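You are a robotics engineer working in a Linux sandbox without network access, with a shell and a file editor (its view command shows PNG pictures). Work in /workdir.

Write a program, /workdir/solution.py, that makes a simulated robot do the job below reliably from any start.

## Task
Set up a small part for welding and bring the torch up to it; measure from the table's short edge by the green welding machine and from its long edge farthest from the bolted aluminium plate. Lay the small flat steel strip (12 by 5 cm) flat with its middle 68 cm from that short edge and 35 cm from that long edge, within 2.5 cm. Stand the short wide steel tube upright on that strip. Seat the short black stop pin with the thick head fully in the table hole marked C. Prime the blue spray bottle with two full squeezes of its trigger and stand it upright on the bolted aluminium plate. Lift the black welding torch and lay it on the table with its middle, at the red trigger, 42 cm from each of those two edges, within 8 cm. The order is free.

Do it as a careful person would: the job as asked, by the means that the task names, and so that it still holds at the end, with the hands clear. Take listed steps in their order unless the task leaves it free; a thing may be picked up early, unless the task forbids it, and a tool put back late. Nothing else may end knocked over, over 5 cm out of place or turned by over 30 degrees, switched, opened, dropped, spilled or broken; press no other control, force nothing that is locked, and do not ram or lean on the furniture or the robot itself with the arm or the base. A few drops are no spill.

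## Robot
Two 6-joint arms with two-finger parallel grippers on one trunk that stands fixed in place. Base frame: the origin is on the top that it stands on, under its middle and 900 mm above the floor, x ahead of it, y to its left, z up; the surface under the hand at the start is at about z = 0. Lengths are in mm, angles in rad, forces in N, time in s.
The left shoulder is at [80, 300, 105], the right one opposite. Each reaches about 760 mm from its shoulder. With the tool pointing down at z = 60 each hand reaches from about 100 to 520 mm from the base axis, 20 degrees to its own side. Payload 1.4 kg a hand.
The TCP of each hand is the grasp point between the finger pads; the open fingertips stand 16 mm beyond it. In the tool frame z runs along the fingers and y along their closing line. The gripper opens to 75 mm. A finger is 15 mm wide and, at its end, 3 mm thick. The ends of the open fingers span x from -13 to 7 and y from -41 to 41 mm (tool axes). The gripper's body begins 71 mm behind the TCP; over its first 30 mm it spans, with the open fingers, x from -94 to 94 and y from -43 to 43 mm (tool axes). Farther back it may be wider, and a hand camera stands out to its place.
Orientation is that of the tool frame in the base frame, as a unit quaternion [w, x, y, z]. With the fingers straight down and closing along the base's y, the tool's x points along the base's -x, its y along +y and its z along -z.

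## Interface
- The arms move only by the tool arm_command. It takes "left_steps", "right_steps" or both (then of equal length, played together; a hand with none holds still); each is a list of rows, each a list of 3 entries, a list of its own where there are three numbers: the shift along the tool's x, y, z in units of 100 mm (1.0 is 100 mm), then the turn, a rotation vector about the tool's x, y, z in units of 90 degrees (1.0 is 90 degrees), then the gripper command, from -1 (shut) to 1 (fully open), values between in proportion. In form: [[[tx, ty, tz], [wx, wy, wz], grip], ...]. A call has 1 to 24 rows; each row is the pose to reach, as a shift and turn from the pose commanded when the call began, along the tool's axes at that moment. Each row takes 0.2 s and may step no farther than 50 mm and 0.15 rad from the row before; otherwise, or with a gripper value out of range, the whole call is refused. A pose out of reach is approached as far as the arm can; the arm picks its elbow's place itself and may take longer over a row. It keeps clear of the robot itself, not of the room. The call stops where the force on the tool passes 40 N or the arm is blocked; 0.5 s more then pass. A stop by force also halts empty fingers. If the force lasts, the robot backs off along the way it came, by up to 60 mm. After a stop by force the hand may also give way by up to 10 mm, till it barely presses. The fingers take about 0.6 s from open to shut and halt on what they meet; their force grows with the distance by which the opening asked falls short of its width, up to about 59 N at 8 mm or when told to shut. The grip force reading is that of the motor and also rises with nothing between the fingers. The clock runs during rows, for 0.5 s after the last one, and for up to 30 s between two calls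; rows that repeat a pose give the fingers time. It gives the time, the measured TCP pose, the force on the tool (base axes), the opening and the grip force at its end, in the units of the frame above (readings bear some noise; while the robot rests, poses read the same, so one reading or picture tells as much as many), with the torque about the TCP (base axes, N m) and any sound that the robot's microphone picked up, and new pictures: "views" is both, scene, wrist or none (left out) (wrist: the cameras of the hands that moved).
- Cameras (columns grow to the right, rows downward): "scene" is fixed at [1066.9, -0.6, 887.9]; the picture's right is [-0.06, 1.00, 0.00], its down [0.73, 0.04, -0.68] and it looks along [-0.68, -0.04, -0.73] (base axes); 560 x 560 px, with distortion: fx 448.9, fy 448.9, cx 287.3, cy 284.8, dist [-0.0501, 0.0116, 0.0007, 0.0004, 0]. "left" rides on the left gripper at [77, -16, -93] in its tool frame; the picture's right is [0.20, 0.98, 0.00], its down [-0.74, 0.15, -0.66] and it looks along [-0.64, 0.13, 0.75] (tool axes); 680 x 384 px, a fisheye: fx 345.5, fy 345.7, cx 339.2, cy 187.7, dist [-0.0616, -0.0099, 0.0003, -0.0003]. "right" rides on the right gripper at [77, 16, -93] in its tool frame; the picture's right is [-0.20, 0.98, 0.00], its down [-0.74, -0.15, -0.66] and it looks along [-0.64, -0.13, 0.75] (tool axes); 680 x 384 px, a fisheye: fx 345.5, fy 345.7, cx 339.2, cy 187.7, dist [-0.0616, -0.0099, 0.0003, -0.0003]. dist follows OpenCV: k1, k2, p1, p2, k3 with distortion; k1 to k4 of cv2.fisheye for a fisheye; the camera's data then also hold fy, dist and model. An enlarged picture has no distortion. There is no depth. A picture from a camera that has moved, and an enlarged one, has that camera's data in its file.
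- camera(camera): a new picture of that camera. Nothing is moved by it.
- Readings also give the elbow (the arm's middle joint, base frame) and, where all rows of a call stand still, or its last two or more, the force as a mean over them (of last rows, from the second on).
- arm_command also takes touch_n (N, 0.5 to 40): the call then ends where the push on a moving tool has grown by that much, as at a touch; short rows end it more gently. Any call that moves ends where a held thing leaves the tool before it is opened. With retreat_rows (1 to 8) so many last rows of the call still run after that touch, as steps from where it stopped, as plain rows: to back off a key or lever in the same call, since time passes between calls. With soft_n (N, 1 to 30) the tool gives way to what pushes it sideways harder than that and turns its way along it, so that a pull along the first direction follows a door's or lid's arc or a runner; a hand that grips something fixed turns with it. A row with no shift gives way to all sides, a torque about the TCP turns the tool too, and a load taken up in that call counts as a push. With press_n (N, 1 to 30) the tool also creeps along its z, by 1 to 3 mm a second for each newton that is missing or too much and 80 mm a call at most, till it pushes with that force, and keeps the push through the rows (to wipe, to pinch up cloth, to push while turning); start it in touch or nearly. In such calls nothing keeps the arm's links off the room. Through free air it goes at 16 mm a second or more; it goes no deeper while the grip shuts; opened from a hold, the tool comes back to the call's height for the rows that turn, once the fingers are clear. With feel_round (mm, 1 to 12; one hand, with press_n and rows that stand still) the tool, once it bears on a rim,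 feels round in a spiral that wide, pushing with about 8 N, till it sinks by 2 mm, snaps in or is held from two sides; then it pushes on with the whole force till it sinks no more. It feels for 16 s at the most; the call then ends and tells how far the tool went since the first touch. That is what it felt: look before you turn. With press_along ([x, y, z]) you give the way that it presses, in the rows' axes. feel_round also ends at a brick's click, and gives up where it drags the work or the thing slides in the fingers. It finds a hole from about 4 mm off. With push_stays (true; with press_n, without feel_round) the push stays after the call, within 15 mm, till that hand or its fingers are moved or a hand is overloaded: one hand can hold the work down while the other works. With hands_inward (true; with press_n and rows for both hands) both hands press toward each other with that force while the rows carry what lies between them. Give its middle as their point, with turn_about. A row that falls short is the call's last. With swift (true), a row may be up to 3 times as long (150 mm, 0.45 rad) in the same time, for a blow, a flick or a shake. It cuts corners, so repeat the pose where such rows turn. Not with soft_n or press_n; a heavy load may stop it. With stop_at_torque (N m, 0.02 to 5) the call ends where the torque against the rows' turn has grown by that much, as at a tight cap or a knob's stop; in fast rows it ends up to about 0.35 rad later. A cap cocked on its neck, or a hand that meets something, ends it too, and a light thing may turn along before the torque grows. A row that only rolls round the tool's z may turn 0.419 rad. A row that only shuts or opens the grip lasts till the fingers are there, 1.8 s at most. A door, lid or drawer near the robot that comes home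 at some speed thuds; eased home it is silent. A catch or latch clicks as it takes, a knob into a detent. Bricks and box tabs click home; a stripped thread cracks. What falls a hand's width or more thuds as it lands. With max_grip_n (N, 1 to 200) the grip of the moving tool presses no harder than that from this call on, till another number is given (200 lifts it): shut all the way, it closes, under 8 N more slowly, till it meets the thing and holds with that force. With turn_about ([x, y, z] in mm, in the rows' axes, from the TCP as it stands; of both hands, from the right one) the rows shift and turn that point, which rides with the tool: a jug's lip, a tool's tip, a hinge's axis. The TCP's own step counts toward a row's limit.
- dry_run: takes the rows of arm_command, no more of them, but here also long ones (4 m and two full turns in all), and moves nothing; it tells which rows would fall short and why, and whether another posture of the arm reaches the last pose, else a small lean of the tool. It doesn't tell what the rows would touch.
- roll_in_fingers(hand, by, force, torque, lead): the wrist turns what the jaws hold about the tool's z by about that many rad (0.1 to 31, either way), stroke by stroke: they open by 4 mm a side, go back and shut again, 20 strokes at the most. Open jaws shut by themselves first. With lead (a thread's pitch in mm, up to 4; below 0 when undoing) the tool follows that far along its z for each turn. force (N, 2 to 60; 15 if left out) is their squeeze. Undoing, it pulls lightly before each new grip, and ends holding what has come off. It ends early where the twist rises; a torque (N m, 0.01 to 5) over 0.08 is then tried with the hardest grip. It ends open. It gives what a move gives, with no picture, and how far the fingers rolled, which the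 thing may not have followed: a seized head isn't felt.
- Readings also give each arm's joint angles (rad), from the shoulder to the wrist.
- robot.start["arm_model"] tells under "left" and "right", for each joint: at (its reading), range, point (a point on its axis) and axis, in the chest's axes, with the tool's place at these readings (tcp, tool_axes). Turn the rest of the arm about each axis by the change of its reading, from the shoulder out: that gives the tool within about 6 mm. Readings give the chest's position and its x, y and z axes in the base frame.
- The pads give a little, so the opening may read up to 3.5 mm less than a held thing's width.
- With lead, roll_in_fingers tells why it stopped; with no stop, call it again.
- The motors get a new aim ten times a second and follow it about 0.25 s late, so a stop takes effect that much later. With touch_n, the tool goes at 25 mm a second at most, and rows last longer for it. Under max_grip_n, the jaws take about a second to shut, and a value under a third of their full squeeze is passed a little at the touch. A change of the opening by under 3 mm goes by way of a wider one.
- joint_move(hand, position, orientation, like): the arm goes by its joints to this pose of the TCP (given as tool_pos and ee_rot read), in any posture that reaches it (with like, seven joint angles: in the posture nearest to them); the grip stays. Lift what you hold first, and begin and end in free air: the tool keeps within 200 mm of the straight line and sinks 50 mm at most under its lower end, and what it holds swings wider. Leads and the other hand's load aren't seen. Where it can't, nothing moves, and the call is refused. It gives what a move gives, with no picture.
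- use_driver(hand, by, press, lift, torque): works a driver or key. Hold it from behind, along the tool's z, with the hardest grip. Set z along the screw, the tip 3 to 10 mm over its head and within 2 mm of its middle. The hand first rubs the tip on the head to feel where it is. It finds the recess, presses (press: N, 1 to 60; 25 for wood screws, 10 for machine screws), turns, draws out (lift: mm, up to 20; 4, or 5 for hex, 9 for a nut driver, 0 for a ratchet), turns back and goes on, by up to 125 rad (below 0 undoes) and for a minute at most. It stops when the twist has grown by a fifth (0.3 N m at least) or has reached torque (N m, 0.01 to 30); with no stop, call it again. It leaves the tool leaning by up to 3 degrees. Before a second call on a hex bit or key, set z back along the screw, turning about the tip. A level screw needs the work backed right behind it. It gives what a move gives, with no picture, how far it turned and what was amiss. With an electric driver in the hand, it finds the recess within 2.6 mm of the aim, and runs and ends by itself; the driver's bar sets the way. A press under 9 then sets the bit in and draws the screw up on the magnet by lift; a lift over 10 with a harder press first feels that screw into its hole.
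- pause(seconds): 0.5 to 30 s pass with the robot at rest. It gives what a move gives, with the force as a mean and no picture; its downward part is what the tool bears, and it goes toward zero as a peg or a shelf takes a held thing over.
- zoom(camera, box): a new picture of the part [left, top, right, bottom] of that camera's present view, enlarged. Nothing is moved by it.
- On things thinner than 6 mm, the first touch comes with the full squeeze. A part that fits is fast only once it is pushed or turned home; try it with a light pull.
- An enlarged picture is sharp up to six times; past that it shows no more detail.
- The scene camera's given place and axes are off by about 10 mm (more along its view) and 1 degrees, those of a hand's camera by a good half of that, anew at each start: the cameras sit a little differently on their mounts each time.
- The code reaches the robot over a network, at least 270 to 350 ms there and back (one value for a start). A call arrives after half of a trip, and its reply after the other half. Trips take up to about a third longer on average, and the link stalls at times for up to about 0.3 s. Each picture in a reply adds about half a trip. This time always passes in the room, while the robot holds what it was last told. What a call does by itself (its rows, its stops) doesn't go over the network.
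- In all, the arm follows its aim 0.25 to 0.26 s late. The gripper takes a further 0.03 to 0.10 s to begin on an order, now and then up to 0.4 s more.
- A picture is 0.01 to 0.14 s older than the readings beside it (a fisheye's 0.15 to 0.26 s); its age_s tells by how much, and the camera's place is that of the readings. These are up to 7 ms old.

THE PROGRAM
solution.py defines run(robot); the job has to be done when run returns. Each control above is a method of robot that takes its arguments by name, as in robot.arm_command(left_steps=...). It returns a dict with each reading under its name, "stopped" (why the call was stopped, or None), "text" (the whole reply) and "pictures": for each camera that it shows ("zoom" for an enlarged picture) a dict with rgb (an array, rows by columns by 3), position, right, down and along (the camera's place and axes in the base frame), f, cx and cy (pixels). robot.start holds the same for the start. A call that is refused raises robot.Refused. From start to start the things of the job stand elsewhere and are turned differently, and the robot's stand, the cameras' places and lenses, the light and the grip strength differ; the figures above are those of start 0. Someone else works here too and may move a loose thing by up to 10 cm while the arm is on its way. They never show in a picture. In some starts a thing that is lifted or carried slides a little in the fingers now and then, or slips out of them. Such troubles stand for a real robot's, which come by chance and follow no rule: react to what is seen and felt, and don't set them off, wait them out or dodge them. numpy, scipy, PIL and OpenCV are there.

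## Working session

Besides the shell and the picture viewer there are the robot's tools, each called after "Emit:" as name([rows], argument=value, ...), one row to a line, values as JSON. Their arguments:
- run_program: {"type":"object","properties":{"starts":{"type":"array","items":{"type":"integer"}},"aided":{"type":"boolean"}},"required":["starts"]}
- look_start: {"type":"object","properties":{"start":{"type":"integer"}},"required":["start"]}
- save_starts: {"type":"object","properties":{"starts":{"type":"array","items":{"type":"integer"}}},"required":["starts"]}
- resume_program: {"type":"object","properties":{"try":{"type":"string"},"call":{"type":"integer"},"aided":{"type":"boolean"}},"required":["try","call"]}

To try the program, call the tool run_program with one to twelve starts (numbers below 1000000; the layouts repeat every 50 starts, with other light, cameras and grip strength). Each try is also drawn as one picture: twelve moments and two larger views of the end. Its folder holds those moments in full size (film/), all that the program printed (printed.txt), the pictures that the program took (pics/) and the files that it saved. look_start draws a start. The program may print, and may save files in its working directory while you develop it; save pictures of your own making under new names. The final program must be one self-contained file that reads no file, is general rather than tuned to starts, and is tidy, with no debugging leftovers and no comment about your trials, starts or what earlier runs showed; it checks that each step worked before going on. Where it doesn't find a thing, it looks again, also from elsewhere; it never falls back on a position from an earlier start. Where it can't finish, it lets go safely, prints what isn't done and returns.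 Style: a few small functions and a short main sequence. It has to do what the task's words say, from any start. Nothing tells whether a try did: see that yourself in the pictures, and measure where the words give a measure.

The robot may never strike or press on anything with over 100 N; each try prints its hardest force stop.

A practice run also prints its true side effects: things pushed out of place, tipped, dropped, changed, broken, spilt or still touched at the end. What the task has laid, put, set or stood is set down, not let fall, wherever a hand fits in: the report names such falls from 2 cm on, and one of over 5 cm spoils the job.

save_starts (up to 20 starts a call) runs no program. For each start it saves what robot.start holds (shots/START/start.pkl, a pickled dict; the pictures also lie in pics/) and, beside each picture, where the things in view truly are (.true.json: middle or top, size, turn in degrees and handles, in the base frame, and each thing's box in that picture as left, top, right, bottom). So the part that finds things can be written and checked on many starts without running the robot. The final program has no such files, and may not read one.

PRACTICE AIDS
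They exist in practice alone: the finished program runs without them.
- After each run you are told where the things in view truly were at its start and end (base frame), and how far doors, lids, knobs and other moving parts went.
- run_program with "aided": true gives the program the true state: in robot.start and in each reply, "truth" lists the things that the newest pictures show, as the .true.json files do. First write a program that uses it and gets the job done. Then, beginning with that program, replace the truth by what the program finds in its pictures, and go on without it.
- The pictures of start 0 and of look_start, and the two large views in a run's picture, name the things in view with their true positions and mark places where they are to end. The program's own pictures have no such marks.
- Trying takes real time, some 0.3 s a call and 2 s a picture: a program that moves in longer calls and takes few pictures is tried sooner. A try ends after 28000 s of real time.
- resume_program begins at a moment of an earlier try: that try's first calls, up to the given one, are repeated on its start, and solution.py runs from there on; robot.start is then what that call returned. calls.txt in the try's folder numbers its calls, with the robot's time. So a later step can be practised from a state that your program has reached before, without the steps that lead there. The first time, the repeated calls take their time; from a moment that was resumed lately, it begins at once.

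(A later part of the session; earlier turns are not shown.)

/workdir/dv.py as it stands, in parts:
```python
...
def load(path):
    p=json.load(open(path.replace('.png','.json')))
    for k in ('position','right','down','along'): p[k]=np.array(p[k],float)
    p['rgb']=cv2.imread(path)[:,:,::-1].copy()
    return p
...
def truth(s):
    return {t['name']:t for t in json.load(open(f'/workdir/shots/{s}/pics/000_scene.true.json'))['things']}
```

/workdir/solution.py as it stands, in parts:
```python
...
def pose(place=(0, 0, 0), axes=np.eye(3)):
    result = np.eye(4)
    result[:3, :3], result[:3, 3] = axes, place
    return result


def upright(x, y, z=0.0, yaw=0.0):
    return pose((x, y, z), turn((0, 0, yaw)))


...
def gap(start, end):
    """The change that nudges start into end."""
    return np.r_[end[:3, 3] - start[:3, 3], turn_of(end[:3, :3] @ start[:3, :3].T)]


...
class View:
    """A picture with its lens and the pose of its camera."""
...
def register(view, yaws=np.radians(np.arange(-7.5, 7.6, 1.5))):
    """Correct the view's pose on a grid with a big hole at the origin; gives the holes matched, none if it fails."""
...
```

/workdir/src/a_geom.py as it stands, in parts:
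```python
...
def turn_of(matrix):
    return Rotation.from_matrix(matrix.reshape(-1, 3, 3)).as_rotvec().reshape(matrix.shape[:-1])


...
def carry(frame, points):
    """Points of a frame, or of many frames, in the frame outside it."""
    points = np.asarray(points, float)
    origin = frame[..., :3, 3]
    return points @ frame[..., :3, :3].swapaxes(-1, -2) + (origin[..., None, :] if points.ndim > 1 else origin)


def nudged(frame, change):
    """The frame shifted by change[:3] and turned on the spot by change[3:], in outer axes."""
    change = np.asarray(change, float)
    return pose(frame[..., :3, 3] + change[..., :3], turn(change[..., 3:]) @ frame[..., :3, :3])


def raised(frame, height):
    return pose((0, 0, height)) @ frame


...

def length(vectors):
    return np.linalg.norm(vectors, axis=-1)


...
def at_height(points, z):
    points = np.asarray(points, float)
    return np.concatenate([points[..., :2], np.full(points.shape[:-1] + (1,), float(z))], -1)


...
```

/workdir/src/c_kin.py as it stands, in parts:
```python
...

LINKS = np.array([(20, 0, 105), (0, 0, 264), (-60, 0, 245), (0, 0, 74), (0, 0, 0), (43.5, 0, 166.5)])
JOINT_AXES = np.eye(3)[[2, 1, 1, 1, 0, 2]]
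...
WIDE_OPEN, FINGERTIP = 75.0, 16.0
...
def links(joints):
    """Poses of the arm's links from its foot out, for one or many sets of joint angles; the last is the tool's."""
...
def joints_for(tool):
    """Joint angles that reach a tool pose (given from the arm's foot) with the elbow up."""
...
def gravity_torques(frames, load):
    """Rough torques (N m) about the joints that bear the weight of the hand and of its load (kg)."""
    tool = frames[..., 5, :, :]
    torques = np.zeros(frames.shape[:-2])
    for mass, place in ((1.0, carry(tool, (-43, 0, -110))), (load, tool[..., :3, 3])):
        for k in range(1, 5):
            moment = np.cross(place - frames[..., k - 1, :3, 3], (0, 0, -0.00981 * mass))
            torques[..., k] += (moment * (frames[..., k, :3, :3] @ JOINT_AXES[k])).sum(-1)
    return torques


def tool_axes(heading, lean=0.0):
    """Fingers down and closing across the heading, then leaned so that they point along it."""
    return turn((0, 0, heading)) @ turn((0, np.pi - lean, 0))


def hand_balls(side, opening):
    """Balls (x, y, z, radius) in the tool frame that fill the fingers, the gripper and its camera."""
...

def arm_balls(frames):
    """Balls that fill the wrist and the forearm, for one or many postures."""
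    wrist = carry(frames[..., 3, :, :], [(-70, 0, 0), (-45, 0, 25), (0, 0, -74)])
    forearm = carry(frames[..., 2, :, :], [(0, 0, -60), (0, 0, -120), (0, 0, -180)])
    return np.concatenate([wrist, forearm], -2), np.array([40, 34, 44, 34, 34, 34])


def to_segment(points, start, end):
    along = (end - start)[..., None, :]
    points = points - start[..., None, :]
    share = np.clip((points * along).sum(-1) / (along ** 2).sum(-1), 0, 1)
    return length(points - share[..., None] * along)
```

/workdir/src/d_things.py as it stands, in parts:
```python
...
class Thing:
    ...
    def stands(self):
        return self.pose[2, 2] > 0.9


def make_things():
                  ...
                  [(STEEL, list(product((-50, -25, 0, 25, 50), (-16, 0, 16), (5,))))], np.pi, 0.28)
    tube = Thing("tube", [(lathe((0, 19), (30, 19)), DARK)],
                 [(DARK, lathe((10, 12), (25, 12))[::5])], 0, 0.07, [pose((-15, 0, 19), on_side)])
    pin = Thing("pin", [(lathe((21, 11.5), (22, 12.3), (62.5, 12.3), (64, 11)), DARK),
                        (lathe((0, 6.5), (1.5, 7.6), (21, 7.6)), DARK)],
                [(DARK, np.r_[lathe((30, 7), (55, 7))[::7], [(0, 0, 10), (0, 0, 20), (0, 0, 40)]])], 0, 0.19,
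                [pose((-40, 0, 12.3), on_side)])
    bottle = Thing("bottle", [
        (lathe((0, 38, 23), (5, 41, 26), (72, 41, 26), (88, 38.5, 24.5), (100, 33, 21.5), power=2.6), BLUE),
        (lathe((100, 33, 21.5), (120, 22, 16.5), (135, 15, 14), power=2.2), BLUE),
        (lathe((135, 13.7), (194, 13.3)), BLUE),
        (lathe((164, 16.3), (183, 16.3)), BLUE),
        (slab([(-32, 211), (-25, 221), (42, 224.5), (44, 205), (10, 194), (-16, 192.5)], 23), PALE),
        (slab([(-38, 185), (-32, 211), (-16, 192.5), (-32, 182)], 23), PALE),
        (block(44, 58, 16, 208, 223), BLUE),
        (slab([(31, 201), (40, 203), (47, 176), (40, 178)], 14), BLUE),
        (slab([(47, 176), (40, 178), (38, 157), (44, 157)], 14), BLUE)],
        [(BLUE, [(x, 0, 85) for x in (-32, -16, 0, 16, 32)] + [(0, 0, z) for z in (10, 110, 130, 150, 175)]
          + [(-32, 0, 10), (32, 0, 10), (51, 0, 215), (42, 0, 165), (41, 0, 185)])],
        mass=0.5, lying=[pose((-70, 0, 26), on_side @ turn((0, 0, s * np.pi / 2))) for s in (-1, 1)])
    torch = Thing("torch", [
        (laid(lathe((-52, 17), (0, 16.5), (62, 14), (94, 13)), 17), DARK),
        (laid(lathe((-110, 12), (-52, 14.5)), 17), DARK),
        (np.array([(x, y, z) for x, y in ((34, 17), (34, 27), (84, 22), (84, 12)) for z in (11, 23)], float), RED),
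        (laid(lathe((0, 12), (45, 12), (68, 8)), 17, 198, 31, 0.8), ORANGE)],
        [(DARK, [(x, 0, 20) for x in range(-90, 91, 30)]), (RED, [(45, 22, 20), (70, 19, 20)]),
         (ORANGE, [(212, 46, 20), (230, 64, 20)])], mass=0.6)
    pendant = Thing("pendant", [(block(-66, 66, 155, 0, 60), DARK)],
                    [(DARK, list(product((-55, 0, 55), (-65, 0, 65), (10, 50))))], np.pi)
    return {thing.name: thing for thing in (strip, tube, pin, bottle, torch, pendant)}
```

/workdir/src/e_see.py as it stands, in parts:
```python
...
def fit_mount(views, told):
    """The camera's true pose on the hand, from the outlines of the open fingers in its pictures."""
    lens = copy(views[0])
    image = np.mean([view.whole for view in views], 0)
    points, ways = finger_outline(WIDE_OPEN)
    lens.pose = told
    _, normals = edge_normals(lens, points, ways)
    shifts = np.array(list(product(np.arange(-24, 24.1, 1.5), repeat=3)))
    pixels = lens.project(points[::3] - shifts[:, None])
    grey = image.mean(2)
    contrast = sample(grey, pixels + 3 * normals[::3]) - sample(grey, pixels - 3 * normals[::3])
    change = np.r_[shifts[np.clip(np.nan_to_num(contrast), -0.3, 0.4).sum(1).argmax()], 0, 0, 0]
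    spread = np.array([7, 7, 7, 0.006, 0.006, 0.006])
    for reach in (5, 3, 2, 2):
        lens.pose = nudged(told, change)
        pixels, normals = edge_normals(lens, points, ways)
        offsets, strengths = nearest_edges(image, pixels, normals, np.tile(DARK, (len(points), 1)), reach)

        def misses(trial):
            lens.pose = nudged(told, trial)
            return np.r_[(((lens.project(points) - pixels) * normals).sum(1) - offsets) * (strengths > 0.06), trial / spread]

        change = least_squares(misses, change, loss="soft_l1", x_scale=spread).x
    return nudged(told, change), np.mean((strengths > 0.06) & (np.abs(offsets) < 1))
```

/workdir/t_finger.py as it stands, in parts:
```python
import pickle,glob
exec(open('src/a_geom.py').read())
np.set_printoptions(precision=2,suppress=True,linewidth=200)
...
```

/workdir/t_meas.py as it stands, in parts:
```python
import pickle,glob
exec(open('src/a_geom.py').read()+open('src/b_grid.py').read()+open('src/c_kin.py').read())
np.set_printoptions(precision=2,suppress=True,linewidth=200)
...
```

```bash
cd /workdir && cat > build.sh <<'E'
#!/bin/bash
# ./build.sh [extra dev part ...] -> solution.py
cd /workdir; cat src/[a-w]_*.py "$@" > solution.py; python3 -m py_compile solution.py
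E
chmod +x build.sh
cat > t_mount.py <<'E'
import pickle,time,sys
from dv import truth, save
exec(''.join(open(f'src/{n}.py').read() for n in ('a_geom','b_grid','c_kin','d_things','e_see')))
np.set_printoptions(precision=1,suppress=True,linewidth=200)
def readpose(r,n):
    w,x,y,z=r[n+'_ee_rot']; return pose(r[n+'_tool_pos'],Rotation.from_quat([x,y,z,w]).as_matrix())
for s in range(30):
    st=pickle.load(open(f'shots/{s}/start.pkl','rb'))
    if s==0: print(st['left_tool_pos'],st['left_ee_rot'],st['left_joint angles'],st['pictures']['left']['position'],st['pictures']['left']['right'])
    dy=truth(s)['welding table']['top'][1]+10
    G=upright(331.8,-187.4+dy)
    line='%2d'%s
    for c in ('scene','left','right'):
        v=View(st['pictures'][c]); v.pose=np.linalg.inv(G)@v.told
        m=register(v); v.pose=G@v.pose
        if c=='scene':
            g=gap(v.told,v.pose)[:3]; a=v.pose[:3,2]; line+=' | %s %s'%(g,(g-a*g[2]/a[2])[:2])
        else:
            R=readpose(st,c); M0=inv(R)@v.told; M,q=fit_mount([v],M0); g=gap(R,v.pose@inv(M))
            line+=' | %.2f %s tcp %s'%(q,gap(M0,M)[:3],g[:3])
    print(line)
E
python3 t_mount.py
```

```text
[398.4, 297.2, 131.5] [0.003, -0.002, 1.0, -0.002] [0.005, 0.433, 0.0, 1.269, 1.435, 1.566, 0.007] [319.9 280.6 226.5] [-0.2  1.  -0. ]
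 0 | [14.1 -5.4  7.7] [ 7.2 -5.6] | 0.64 [-0.8 -5.1 -0.3] tcp [ 0.6 -0.7 -1.2] | 0.49 [  8.8   3.7 -17.1] tcp [  6.1  -2.4 -11.5]
 1 | [-4.1  0.  -9.7] [7.5 0.4] | 0.47 [-10.7   5.4  10.8] tcp [-10.6  -6.1  17.5] | 0.76 [-11.4   3.4   3.9] tcp [-0.4  1.1 -1. ]
 2 | [-2.6 -5.1 -3.2] [ 1.1 -4.3] | 0.64 [-9.3  4.5 11.9] tcp [-0.  -0.2 -1.7] | 0.76 [-5.7  1.3  5.6] tcp [-0.7 -4.8 -1.2]
 3 | [-3.1 -5.2 -8.3] [  7.5 -10.6] | 0.67 [ 0.2  0.1 -3.5] tcp [ 0.4 -1.5 -0.5] | 0.61 [-5.5  4.3  3.5] tcp [ 1.6 -0.1 -2. ]
 4 | [-0.8 10.9  2.9] [-0.6 14. ] | 0.62 [1.2 5.  2.3] tcp [ 1.7  1.1 -1.9] | 0.86 [ 1.5  3.4 -1.1] tcp [ 0.6  0.8 -1.5]
 5 | [ 2.1 -1.3 -3.9] [ 5.2 -0.4] | 0.68 [0.9 0.6 9.5] tcp [ 0.7  0.5 -1.4] | 0.76 [  5.    4.4 -13.1] tcp [ 0.2  0.3 -0.8]
 6 | [-3.4  5.2 -9.3] [3.4 8.5] | 0.47 [ 4.4 -3.2 -7.6] tcp [  7.3   5.3 -11.7] | 0.65 [  2.4  -2.7 -11.4] tcp [ 0.9  2.5 -1.5]
 7 | [3.5 1.5 2.8] [0.6 0.2] | 0.67 [-8.9  2.5 -1.5] tcp [ 1.  -0.  -2.1] | 0.69 [-9.5 -2.3  7.1] tcp [ 0.6 -1.6 -1. ]
 8 | [-1.9 -3.9 -7.4] [ 4.  -0.2] | 0.62 [-2.4 -2.2  3.7] tcp [ 0.9  0.3 -1.6] | 0.75 [ 1.7  1.1 -7.1] tcp [ 0.3  0.1 -1. ]
 9 | [-0.6  4.3 -9.1] [-2.4  9. ] | 0.69 [-5.9 -4.3 -2.8] tcp [ 1.   0.8 -2. ] | 0.75 [-16.8  -2.1  14.9] tcp [-0.2  2.  -0.6]
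10 | [ 1.5 -5.3  2.2] [-1.5 -5.5] | 0.75 [-8.9  5.5  8. ] tcp [ 0.5  0.  -1.6] | 0.64 [-0.2 -3.9  2.6] tcp [ 0.5  0.4 -1.6]
11 | [ 1.3  5.4 -1. ] [2.  5.9] | 0.64 [-0.6 -3.5 -1.9] tcp [ 1.1 -1.1 -1.8] | 0.83 [ 3.3 -2.6 -3.6] tcp [ 1.3  0.8 -1.1]
12 | [ -4.3 -13.5  -2.8] [ -2.1 -12.9] | 0.61 [ 1.2 -3.8 -9.9] tcp [ 1.2 -0.2 -1.7] | 0.77 [ 4.2 -3.4 -9.2] tcp [ 1.6 -1.7 -0.1]
13 | [ 7.8 16.2  6.3] [ 8.1 12.7] | 0.55 [ 4.9  7.3 -7.8] tcp [ 0.7 -1.2 -3. ] | 0.89 [-5.5 -5.  -0.2] tcp [ 0.6 -1.5 -1.6]
14 | [ -8.2 -25.8  -7.1] [  0.4 -22.9] | 0.69 [ 5.7  0.8 -2.5] tcp [ 0.5 -0.7 -1.2] | 0.80 [-2.4  0.8  6.8] tcp [ 1.   3.5 -1.6]
15 | [ 9.6  4.3 10.8] [-1.4  3.5] | 0.64 [-4.5  2.   2.2] tcp [ 0.6 -1.1  0.1] | 0.81 [2.1 3.3 1.7] tcp [ 0.2 -0.8 -0.5]
16 | [ -3.6  -9.1 -13.1] [-10.1   0.3] | 0.78 [-4.8  3.7  7.2] tcp [ 0.5 -0.  -1.1] | 0.74 [-0.1 -0.8  6. ] tcp [ 0.8  1.1 -0.4]
17 | [-1.9  1.2  8. ] [-8.5 -2.3] | 0.68 [  4.4   1.7 -10.4] tcp [ 0.4  0.2 -1.6] | 0.83 [-7.6 -0.2  9.4] tcp [ 0.3  0.2 -1.2]
18 | [-11.3  -1.7  -4.1] [-8.6 -0.7] | 0.51 [  2.   -5.9 -13.7] tcp [ 0.2 -0.9 -2.3] | 0.89 [-0.  -0.5  5.1] tcp [ 0.8  0.4 -1.5]
19 | [ -5.6   8.1 -11.2] [ 3.  13.5] | 0.47 [-9.6 11.4 16.4] tcp [-8.3 -6.7 12.6] | 0.70 [-4.4  3.9  2.7] tcp [ 0.5  3.3 -1.7]
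20 | [-11.5 -12.3  -2.2] [ -8.9 -10.6] | 0.56 [-2.5 -2.  -2.3] tcp [ 0.7 -1.3 -0.9] | 0.83 [-6.6 -4.   7. ] tcp [ 0.4  0.4 -1.3]
21 | [-13.5  -9.  -13.1] [-2.2 -0.5] | 0.65 [-2.6 -4.1  0.5] tcp [ 0.6 -0.5 -0.5] | 0.76 [  7.    4.4 -10.7] tcp [ 0.5  1.2 -0.9]
22 | [ -1.3  -1.8 -10.2] [-3.6  3.3] | 0.65 [-8.9 -2.3  0.6] tcp [ 1.   0.6 -1.4] | 0.76 [ 6.2 -1.7 -2.1] tcp [ 0.7 -1.2 -1.9]
23 | [ 5.5  4.1 -7.9] [8.9 8.1] | 0.53 [-2.1  5.4  6.1] tcp [-6.8 -2.4 11.1] | 0.85 [-1.3 -7.7 -0.6] tcp [ 1.2 -4.  -0.8]
24 | [ 4.9 -0.2  2.8] [ 2.6 -0.5] | 0.70 [ 5.7  3.1 -7. ] tcp [ 0.5 -0.8 -0.9] | 0.65 [ 2.3 -2.3 -1.5] tcp [ 0.6 -0.8 -1.4]
25 | [-12.9  -2.6  -5.4] [-6.2 -3. ] | 0.61 [ 1.2 -0.1  1. ] tcp [ 1.2 -0.6 -0.6] | 0.86 [ 1.  -3.2 -7.8] tcp [ 0.7 -2.1 -1.7]
26 | [ 2.6  6.8 15.7] [-11.1   1.6] | 0.66 [-0.3  4.3  3. ] tcp [ 1.   0.5 -2.3] | 0.49 [  1.3  -2.2 -10.5] tcp [ 1.2  1.5 -2.2]
27 | [ 1.4 -9.1 -8.3] [ 7.2 -5.3] | 0.74 [1.8 7.5 6.2] tcp [ 1.3 -1.1 -1.5] | 0.74 [-1.   6.2 -2.7] tcp [ 0.4  0.9 -0.9]
28 | [ 2.   1.9 -4.3] [5.2 1.7] | 0.64 [ 2.3  1.6 -4.5] tcp [ 0.5 -0.9 -0.6] | 0.57 [ 13.6   5.9 -15. ] tcp [0.7 1.4 0.4]
29 | [4.7 1.4 7.6] [-0.2 -1.1] | 0.68 [-7.8  1.7  5.4] tcp [ 1.2  0.5 -2.1] | 0.80 [ 7.9  6.5 -2.9] tcp [ 0.3 -3.9 -1.8]
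```

```bash
cd /workdir && python3 - <<'E'
import re
p='src/c_kin.py'; s=open(p).read()
a=s.index('def arm_balls'); 
s=s[:a]+'''def arm_balls(frames):
    """Balls that fill the wrist and the forearm, for one or many postures."""
    wrist = carry(frames[..., 3, :, :], [(-70, 0, 0), (-45, 0, 25), (0, 0, -74)])
    forearm = carry(frames[..., 2, :, :], [(0, 0, -60), (0, 0, -120), (0, 0, -180)])
    return np.concatenate([wrist, forearm], -2), np.array([40, 34, 44, 34, 34, 34])


def to_segment(points, start, end):
    along = (end - start)[..., None, :]
    points = points - start[..., None, :]
    share = np.clip((points * along).sum(-1) / (along ** 2).sum(-1), 0, 1)
    return length(points - share[..., None] * along)
'''
s=s.replace('LINKS = np.array','FOOT = np.array([60, 300, 0])\nLINKS = np.array')
open(p,'w').write(s)
p='src/d_things.py'; s=open(p).read()
s=s.replace("power=2.6","power=2.3")
s=s.replace("((34, 17), (34, 27), (84, 22), (84, 12))","((34, -17), (34, -27), (84, -22), (84, -12))").replace("17, 198, 31, 0.8)","17, 198, -31, -0.8)")
s=s.replace("[(45, 22, 20), (70, 19, 20)]","[(45, -22, 20), (70, -19, 20)]").replace("[(212, 46, 20), (230, 64, 20)]","[(212, -46, 20), (230, -64, 20)]")
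open(p,'w').write(s)
p='src/a_geom.py'; s=open(p).read()
s=s.replace('''def length(vectors):''','''def between(start, end, shares):
    """Poses at these shares of the straight way from start to end."""
    return nudged(start, np.asarray(shares, float)[:, None] * gap(start, end))


def length(vectors):''')
open(p,'w').write(s)
E
cat > src/f_hand.py <<'E'


# ---------------------------------------------------------------- one arm

class Failed(Exception):
    """A step did not work out."""


# How far an arm may differ from its readings: its foot, its joints' zeros, their sag, its camera's seat.
ARM_SPREADS = np.r_[[18] * 3, [0.05] * 6, [0.008] * 6, [0.5] * 3, [0.006] * 3]
DOWN = np.array([0, 0, -1.0])


class Hand:
    """An arm with its gripper and camera. It learns its own errors from each picture that it registers."""

    def __init__(self, robot, name, origin):
        self.robot, self.name, self.side = robot, name, 1 if name == "left" else -1
        self.foot = origin + FOOT * (1, self.side, 1)
        self.errors, self.sightings, self.open_views = np.zeros(len(ARM_SPREADS)), [], []
        self.asked, self.load, self.hold = WIDE_OPEN, None, None
        self.note(robot.start)
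        first = View(robot.start["pictures"][name])
        self.told_mount = self.mount = inv(self.read) @ first.told
        self.learn(first)

    def note(self, reply):
        self.read = pose(reply[self.name + "_tool_pos"],
                         Rotation.from_quat(np.roll(reply[self.name + "_ee_rot"], -1)).as_matrix())
        self.joints = joints_for(pose(-FOOT * (1, self.side, 1)) @ self.read)
        self.opening = reply[self.name + "_opening"]

    def mass(self):
        return self.load.mass if self.load else 0.0

    def true_links(self, joints, errors, mass):
        bent = joints + errors[3:9] + errors[9:15] * gravity_torques(links(joints), mass)
        return pose(self.foot + errors[:3]) @ links(bent)

    def tool(self):
        """The true pose of the tool."""
        return self.true_links(self.joints, self.errors, self.mass())[5]

    def joints_at(self, tools):
        """What the joints read when the tool truly is at these poses."""
        bent = joints_for(pose(-self.foot - self.errors[:3]) @ tools)
        return bent - self.errors[3:9] - self.errors[9:15] * gravity_torques(links(bent), self.mass())

    def learn(self, view):
        """Give the view its true pose, from the holes where they show, and improve the arm's model by it."""
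        if self.opening > WIDE_OPEN - 1 and len(self.open_views) < 8:
            self.open_views.append(view)
            self.mount = fit_mount(self.open_views, self.told_mount)
        view.pose = self.tool() @ nudged(self.mount, self.errors[15:])
        if len(register(view, *((3, 20) if len(self.sightings) > 3 else (7.5, 55)))):
            self.sightings.append((self.joints, self.mass(), view.pose))
            self.calibrate()
        return view

    def calibrate(self):
        joints, masses, cameras = (np.array(column) for column in zip(*self.sightings))
        noise = (1 + 2 * length(joints - self.joints))[:, None] * np.repeat([0.3, 0.0012], 3)

        def misses(amounts):
            errors = amounts * ARM_SPREADS
            expected = self.true_links(joints, errors, masses[:, None])[:, 5] @ nudged(self.mount, errors[15:])
            return np.r_[(gap(expected, cameras) / noise).ravel(), amounts]

        self.errors = least_squares(misses, self.errors / ARM_SPREADS, loss="soft_l1", f_scale=2).x * ARM_SPREADS

    def look(self):
        return self.learn(View(self.robot.camera(camera=self.name)["pictures"][self.name]))

    def play(self, tools, **options):
        """Send one call through these true poses, and tell why it stopped early, if it did."""
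        steps = inv(links(self.joints)[5]) @ links(self.joints_at(tools))[:, 5]
        rows = [[(step[:3, 3] / 100).tolist(), (turn_of(step[:3, :3]) * 2 / np.pi).tolist(), 2 * self.asked / WIDE_OPEN - 1]
                for step in steps]
        reply = self.robot.arm_command(**{self.name + "_steps": rows}, **options)
        self.note(reply)
        return reply["stopped"]

    def move(self, goal, pace=30.0, **options):
        """Go straight to a pose, by up to pace (mm) a row, easing in and out."""
        while True:
            change = gap(self.tool(), goal)
            rows = int(1.6 * max(length(change[:3]), 300 * length(change[3:])) / pace) + 1
            shares = (1 - np.cos(np.linspace(0, np.pi, rows + 1)[1:25])) / 2
            stopped = self.play(between(self.tool(), goal, shares), **options)
            if stopped or rows <= 24:
                return stopped

    def settle(self, goal, within=1.0):
        """Correct for the joints' give until the tool stands at the pose."""
        for _ in range(4):
            change = gap(self.tool(), goal)
            if max(length(change[:3]), 100 * length(change[3:])) < within:
                return
            self.move(goal)

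    def set_grip(self, opening, **options):
        self.asked = float(np.clip(opening, 0, WIDE_OPEN))
        self.play(self.tool()[None], **options)

    def press(self, force, way=DOWN, rows=5, **options):
        """Creep along a direction until the tool pushes with this force."""
        tool = self.tool()
        return self.play(np.array([tool] * rows), press_n=force, press_along=(way @ tool[:3, :3]).tolist(), **options)

    def balls(self):
        """Balls that fill the whole arm as it stands."""
        frames = self.true_links(self.joints, self.errors, self.mass())
        hand, (arm, radii) = hand_balls(self.side, self.opening), arm_balls(frames)
        upper = np.linspace(frames[0, :3, 3], frames[1, :3, 3], 5)
        centres = np.r_[carry(frames[5], hand[:, :3]), arm, upper, at_height(upper[:1], 40)]
        return centres, np.r_[hand[:, 3], radii, [52] * 6]
E
python3 - <<'E'
p='/workdir/src/e_see.py'; s=open(p).read()
s=s.replace("    return nudged(told, change), np.mean((strengths > 0.06) & (np.abs(offsets) < 1))","    return nudged(told, change)")
open(p,'w').write(s)
p='/workdir/src/c_kin.py'; s=open(p).read()
s=s.replace("moment = np.cross(place - frames[..., k - 1, :3, 3], (0, 0, -0.00981 * mass))","moment = np.cross(place - frames[..., k - 1, :3, 3], (0, 0, -0.00981)) * mass")
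open(p,'w').write(s)
E
cat > src/x_exp.py <<'E'

import pickle,time
np.set_printoptions(precision=1,suppress=True,linewidth=200)
def gd(a,b):
    g=gap(a,b); return np.r_[g[:3],np.degrees(g[3:])]
def truth_of(reply): return {t['name']:t for t in reply['truth']}
def run(robot):
    T=truth_of(robot.start); dy=T['welding table']['top'][1]+10
    O=-np.array([331.8,-187.4+dy,0])   # world = lattice with origin at C
    L=Hand(robot,'left',O); R=Hand(robot,'right',O)
    oc=robot.arm_command
    last={}
    def ac(**kw):
        r=oc(**kw); last['r']=r; return r
    robot.arm_command=ac
    def go(h,x,y,z,hd,ln,look=True):
        G=pose(O+(x,y+dy,z),tool_axes(hd,ln)); h.move(G); e=[gd(G,h.tool())]
        for k in range(2):
            h.move(G); e.append(gd(G,h.tool()))
        print('track',*e)
        if look:
            p=h.tool(); t=time.time(); v=h.look(); print('   surprise',gd(p,h.tool()),'res',gd(h.tool()@nudged(h.mount,h.errors[15:]),v.pose),len(h.sightings),'mount',gd(h.told_mount,h.mount),'%.1f'%(time.time()-t))
        return G
    go(L,330,200,140,0,0); go(L,330,120,140,-.6,.2); go(L,250,150,120,-1.5,0); go(L,250,150,60,-1.0,0)
    G=go(L,255,137,26,-1.0,0)
    for f in (3,3,6):
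        L.press(f); print('press',f,gd(G,L.tool()),L.tool()[2,3],last['r']['left_contact_force'])
    print(last['r']['text'])
    L.set_grip(75); print('still',gd(G,L.tool()),L.tool()[2,3],last['r']['left_contact_force'])
    L.move(G); print('back',gd(G,L.tool()),last['r']['left_contact_force'])
    s=L.move(raised(G,-20),touch_n=5); print('touch',s,gd(G,L.tool()),L.tool()[2,3],last['r']['left_contact_force'])
    L.move(G); print('back',gd(G,L.tool()),last['r']['left_contact_force'])
    for k in range(6):
        L.move(raised(L.tool(),-3)); print('step',L.tool()[2,3].round(1),last['r']['left_contact_force'])
    for k in range(3):
        L.move(G); print('back',gd(G,L.tool()),last['r']['left_contact_force'])
    for k in range(8):
        L.move(nudged(L.tool(),(0,1 if k<4 else -1,0,0,0,0))); print('y',gd(G,L.tool()))
    go(L,250,150,120,-.5,0)
E
./build.sh src/x_exp.py
```

```text
(no output)
```

Emit:
run_program(starts=[1], aided=true)

```text
start 1: the program ran to its end; ended at 78 s after 48 calls; force stops 0; side effects: none; picture: runs/009_start1/film.png
truly, at the start (base frame, mm): welding torch middle [404.0, 38.0, 17.0], turned 118.0 degrees; welding table top [300.0, -60.0, 0.0], turned -90.0 degrees; short stop pin middle [230.0, -50.0, 32.0], turned -90.0 degrees; fixture hole marked C top [332.0, -237.0, -22.0], turned -90.0 degrees; steel coupon middle [343.0, -212.0, 3.0], turned 0.0 degrees; tube offcut middle [151.0, -193.0, 15.0], turned 2.0 degrees; anti-spatter spray middle [394.0, -356.0, 112.0], turned 156.0 degrees; anti-spatter spray trigger middle [422.0, -369.0, 180.0], turned to -0.0 degrees (shut 0.0, open 20.0); aluminium adapter plate top [596.0, -76.0, 13.0], turned -90.0 degrees; pliers handle middle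 [420.0, 372.0, 125.0], turned to 0.1 degrees (shut 0.0, open 24.0); welding pliers middle [390.0, 380.0, 107.0], turned -13.0 degrees; torch nozzle middle [337.0, -103.0, 17.0], turned 118.0 degrees; steel tool stand middle [403.0, 391.0, 59.0], turned -58.0 degrees; pendant power switch middle [262.0, -364.0, 64.0], turned to 12.0 degrees (shut -12.0, open 12.0); torch trigger middle [414.0, 41.0, 17.0], turned to -0.0 degrees (shut 0.0, open 9.0); voltage trim knob middle [222.0, -364.0, 71.0], turned to -0.0 degrees (shut -90.0, open 90.0)
truly, at the end (base frame, mm): welding torch middle [404.0, 38.0, 17.0], turned 118.0 degrees; welding table top [300.0, -60.0, 0.0], turned -90.0 degrees; short stop pin middle [230.0, -50.0, 32.0], turned -90.0 degrees; fixture hole marked C top [332.0, -237.0, -22.0], turned -90.0 degrees; steel coupon middle [343.0, -212.0, 3.0], turned 0.0 degrees; tube offcut middle [151.0, -193.0, 15.0], turned 2.0 degrees; anti-spatter spray middle [394.0, -356.0, 112.0], turned 156.0 degrees; anti-spatter spray trigger middle [422.0, -369.0, 180.0], turned to -0.0 degrees (shut 0.0, open 20.0); aluminium adapter plate top [596.0, -76.0, 13.0], turned -90.0 degrees; torch nozzle middle [337.0, -103.0, 17.0], turned 118.0 degrees; pendant power switch middle [262.0, -364.0, 64.0], turned to 12.0 degrees (shut -12.0, open 12.0); torch trigger middle [414.0, 41.0, 17.0], turned to -0.0 degrees (shut 0.0, open 9.0); voltage trim knob middle [222.0, -364.0, 71.0], turned to -0.0 degrees (shut -90.0, open 90.0); low bench clamp pad middle [509.0, -449.0, 88.0], turned to -0.0 degrees (shut -25.0, open 35.0); arc enable button middle [182.0, -374.0, 61.0], slid to -0.0 (shut 0.0, open 2.0); control pendant middle [231.0, -425.0, 33.0], turned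 -88.0 degrees
truly, parts that move: anti-spatter spray trigger turns from 0 (shut) to 20 (open) degrees: -0 at the start, -0 to -0 on the way, -0 at the end; pliers handle turns from 0 (shut) to 24 (open) degrees: 0.1 at the start, 0.1 to 0.1 on the way, 0.1 at the end; pendant power switch turns from -12 (shut) to 12 (open) degrees: 12 at the start, 12 to 12 on the way, 12 at the end; torch trigger turns from 0 (shut) to 9 (open) degrees: -0 at the start, -0 to -0 on the way, -0 at the end; voltage trim knob turns from -90 (shut) to 90 (open) degrees: -0 at the start, -0 to -0 on the way, -0 at the end; low bench clamp pad turns from -25 (shut) to 35 (open) degrees: -0 at the start, -0 to -0 on the way, -0 at the end; emergency stop button slides from 0 (shut) to 5 (open) mm: 0 at the start, 0 to 0 on the way, 0 at the end; arc enable button slides from 0 (shut) to 2 (open) mm: -0 at the start, -0 to -0 on the way, -0 at the end
0.2] [-0.2  0.6  0.   0.   0.1  0.2]
   surprise [ 0.3 -0.  -0.2  0.  -0.   0.1] res [ 0.3  0.2 -0.1  0.   0.   0. ] 6 mount [ 2.5 -5.5 -6.9 -0.1 -0.2 -0.5] 3.2
press 3 [-0.3  0.2 -5.7 -0.   0.2  0.3] 20.347344223296993 [0.4, 0.7, 1.3]
press 3 [ -0.7   0.6 -11.2   0.1   0.1   0.3] 14.830913875849227 [0.2, -0.8, 2.9]
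press 6 [ -0.5   0.7 -11.6   0.2   0.    0.3] 14.359996899790296 [-1.6, 2.2, 5.8]
t: 48.5
left_tool_pos: [248.7, 71.8, 16.9]
left_ee_rot: [0.023, 0.473, 0.88, -0.023]
left_contact_force: [-1.6, 2.2, 5.8]
left_mean force: [-0.53, 1.08, 7.43]
left_wrist_torque: [-0.02, -0.05, 0.03]
left_opening: 75.0
left_grip_force: 0.1
left_joint angles: [0.881, 0.281, 0.0, 1.934, 0.866, 1.545, -0.105]
left_elbow: [119.4, 227.1, 358.2]
right_tool_pos: [388.4, -218.9, 131.2]
right_ee_rot: [0.001, -0.003, 1.0, 0.003]
right_contact_force: [0.4, 1.3, -0.2]
right_mean force: [0.0, -0.01, 0.03]
right_wrist_torque: [-0.01, -0.02, 0.01]
right_opening: 74.9
right_grip_force: 0.0
right_joint angles: [0.213, 0.428, 0.0, 1.278, 1.433, 1.564, 0.206]
right_elbow: [187.9, -271.0, 345.8]
left joints allow a turn about the tool's z of: [1.92, -2.269]
chest position: [0.1, 0.0, 104.9]
chest axes: [[1.0, 0.0, 0.0], [0.0, 1.0, 0.0], [0.0, 0.0, 1.0]]
still [ -0.9   0.8 -11.9   0.2   0.    0.3] 14.058320087457894 [1.5, -1.7, 8.8]
back [ 0.6  0.6 -3.8  0.2  0.2 -0.1] [0.4, -0.2, -2.1]
touch stopped in row 1 (left hand): the force on the tool changed by as much as was asked; the commanded pose now lies on the row's line, as far along as the tool got [  0.1   0.2 -11.   -0.1  -0.   -0.1] 14.963414908460315 [-2.2, 2.0, 0.3]
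back [ 0.3 -0.3 -2.4 -0.  -0.1 -0.1] [0.2, 1.5, -2.4]
step 22.8 [0.8, -0.9, 1.3]
step 20.1 [-1.6, 3.0, -0.9]
step 16.8 [0.2, -1.3, 1.6]
step 14.6 [0.6, 0.2, 2.2]
step 14.2 [0.2, 1.6, 9.0]
step 13.4 [1.8, -0.7, 17.9]
back [ 0.5 -0.4 -6.2  0.2  0.1 -0.1] [-1.1, 2.2, -0.3]
back [ 0.1  0.9 -0.4 -0.1  0.1  0.3] [-0.5, 0.7, -1.1]
back [-0.2 -0.4 -0.2 -0.1 -0.   0. ] [-1.6, 3.0, -1.1]
y [ 0.1 -0.2  0.8 -0.3 -0.1  0. ]
y [ 0.4  0.8  0.8 -0.3 -0.1  0.2]
y [-0.2  1.6  1.1 -0.3 -0.1  0.2]
y [-0.2  3.9  0.8 -0.1 -0.   0.3]
y [-0.6  3.7  0.8 -0.1  0.1  0.3]
y [-0.6  2.4  1.2 -0.1 -0.   0. ]
y [-0.3  1.4  1.3 -0.3 -0.1  0. ]
y [-0.4  0.7  2.2 -0.3 -0.2 -0.1]
track [ 0.2 -0.4 -2.2  0.6  0.2 -0.1] [-0.4 -0.4  1.   0.1  0.1 -0. ] [-0.4  0.2  0.7 -0.1 -0.1  0.1]
   surprise [-0.6 -0.6  0.3 -0.   0.1 -0.2] res [-0.2  0.1  0.2  0.1  0.  -0.1] 7 mount [ 2.5 -5.5 -6.9 -0.1 -0.2 -0.5] 3.9
```

```bash
cd /workdir && head -12 runs/009_start1/printed.txt; cat runs/009_start1/calls.txt | head -30
```

```text
track [-0.6  0.9 -0.   0.2  0.2 -0.3] [-0.2  0.4 -0.4  0.1 -0.2  0. ] [-0.2  0.5 -0.1 -0.1 -0.1  0.1]
   surprise [ 10.5  11.8 -20.5   0.1   1.3  -0.8] res [-0.   0.  -0.   0.1 -0.   0. ] 2 mount [ 2.4 -6.3 -7.3 -0.2 -0.2 -0.8] 5.0
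track [-0.3 -1.6  1.1 -0.3  0.2  0.3] [ 0.7 -0.4  0.9 -0.2  0.2  0.3] [-0.   0.6 -1.3  0.3  0.1 -0. ]
   surprise [0.1 1.3 0.4 0.4 0.1 0.2] res [0.  0.  0.1 0.  0.  0. ] 3 mount [ 2.5 -6.  -6.9 -0.1 -0.3 -0.7] 5.7
track [ 0.3  0.5 -1.4  0.2 -0.5  0. ] [-0.4  1.4  0.2  0.1 -0.1  0.1] [ 0.1  0.5  0.6 -0.2  0.2 -0.3]
   surprise [-1.5  0.6 -0.4 -0.1  0.1  0.1] res [-0.1 -0.  -0.1  0.   0.  -0. ] 4 mount [ 2.5 -5.9 -6.9 -0.1 -0.2 -0.7] 4.4
track [-0.7 -0.1  1.1  0.   0.1 -0.8] [ 0.4  0.5 -0.4  0.1  0.2  0.1] [-0.5 -0.2 -0.2  0.1  0.2  0.1]
   surprise [ 2.  -0.8 -0.3  0.1 -0.1  0. ] res [ 0.2  0.1 -0.1  0.   0.   0. ] 5 mount [ 2.4 -5.8 -6.9 -0.1 -0.2 -0.6] 3.8
track [ 0.1  0.3  0.3 -0.   0.   0.2] [-0.   0.4  0.3 -0.   0.   0.2] [-0.2  0.6  0.   0.   0.1  0.2]
   surprise [ 0.3 -0.  -0.2  0.  -0.   0.1] res [ 0.3  0.2 -0.1  0.   0.   0. ] 6 mount [ 2.5 -5.5 -6.9 -0.1 -0.2 -0.5] 3.2
press 3 [-0.3  0.2 -5.7 -0.   0.2  0.3] 20.347344223296993 [0.4, 0.7, 1.3]
press 3 [ -0.7   0.6 -11.2   0.1   0.1   0.3] 14.830913875849227 [0.2, -0.8, 2.9]
1 7.2 s arm_command
2 8.3 s arm_command
3 9.4 s arm_command
4 9.8 s camera
5 15.7 s arm_command
6 16.8 s arm_command
7 17.8 s arm_command
8 18.2 s camera
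9 25.0 s arm_command
10 26.1 s arm_command
11 27.2 s arm_command
12 27.5 s camera
13 32.9 s arm_command
14 33.9 s arm_command
15 35.0 s arm_command
16 35.5 s camera
17 38.8 s arm_command
18 39.8 s arm_command
19 40.9 s arm_command
20 41.3 s camera
21 44.7 s arm_command
22 46.6 s arm_command
23 48.5 s arm_command
24 49.6 s arm_command
25 50.6 s arm_command
26 52.3 s arm_command
27 53.5 s arm_command
28 54.6 s arm_command
29 55.8 s arm_command
30 56.9 s arm_command
```

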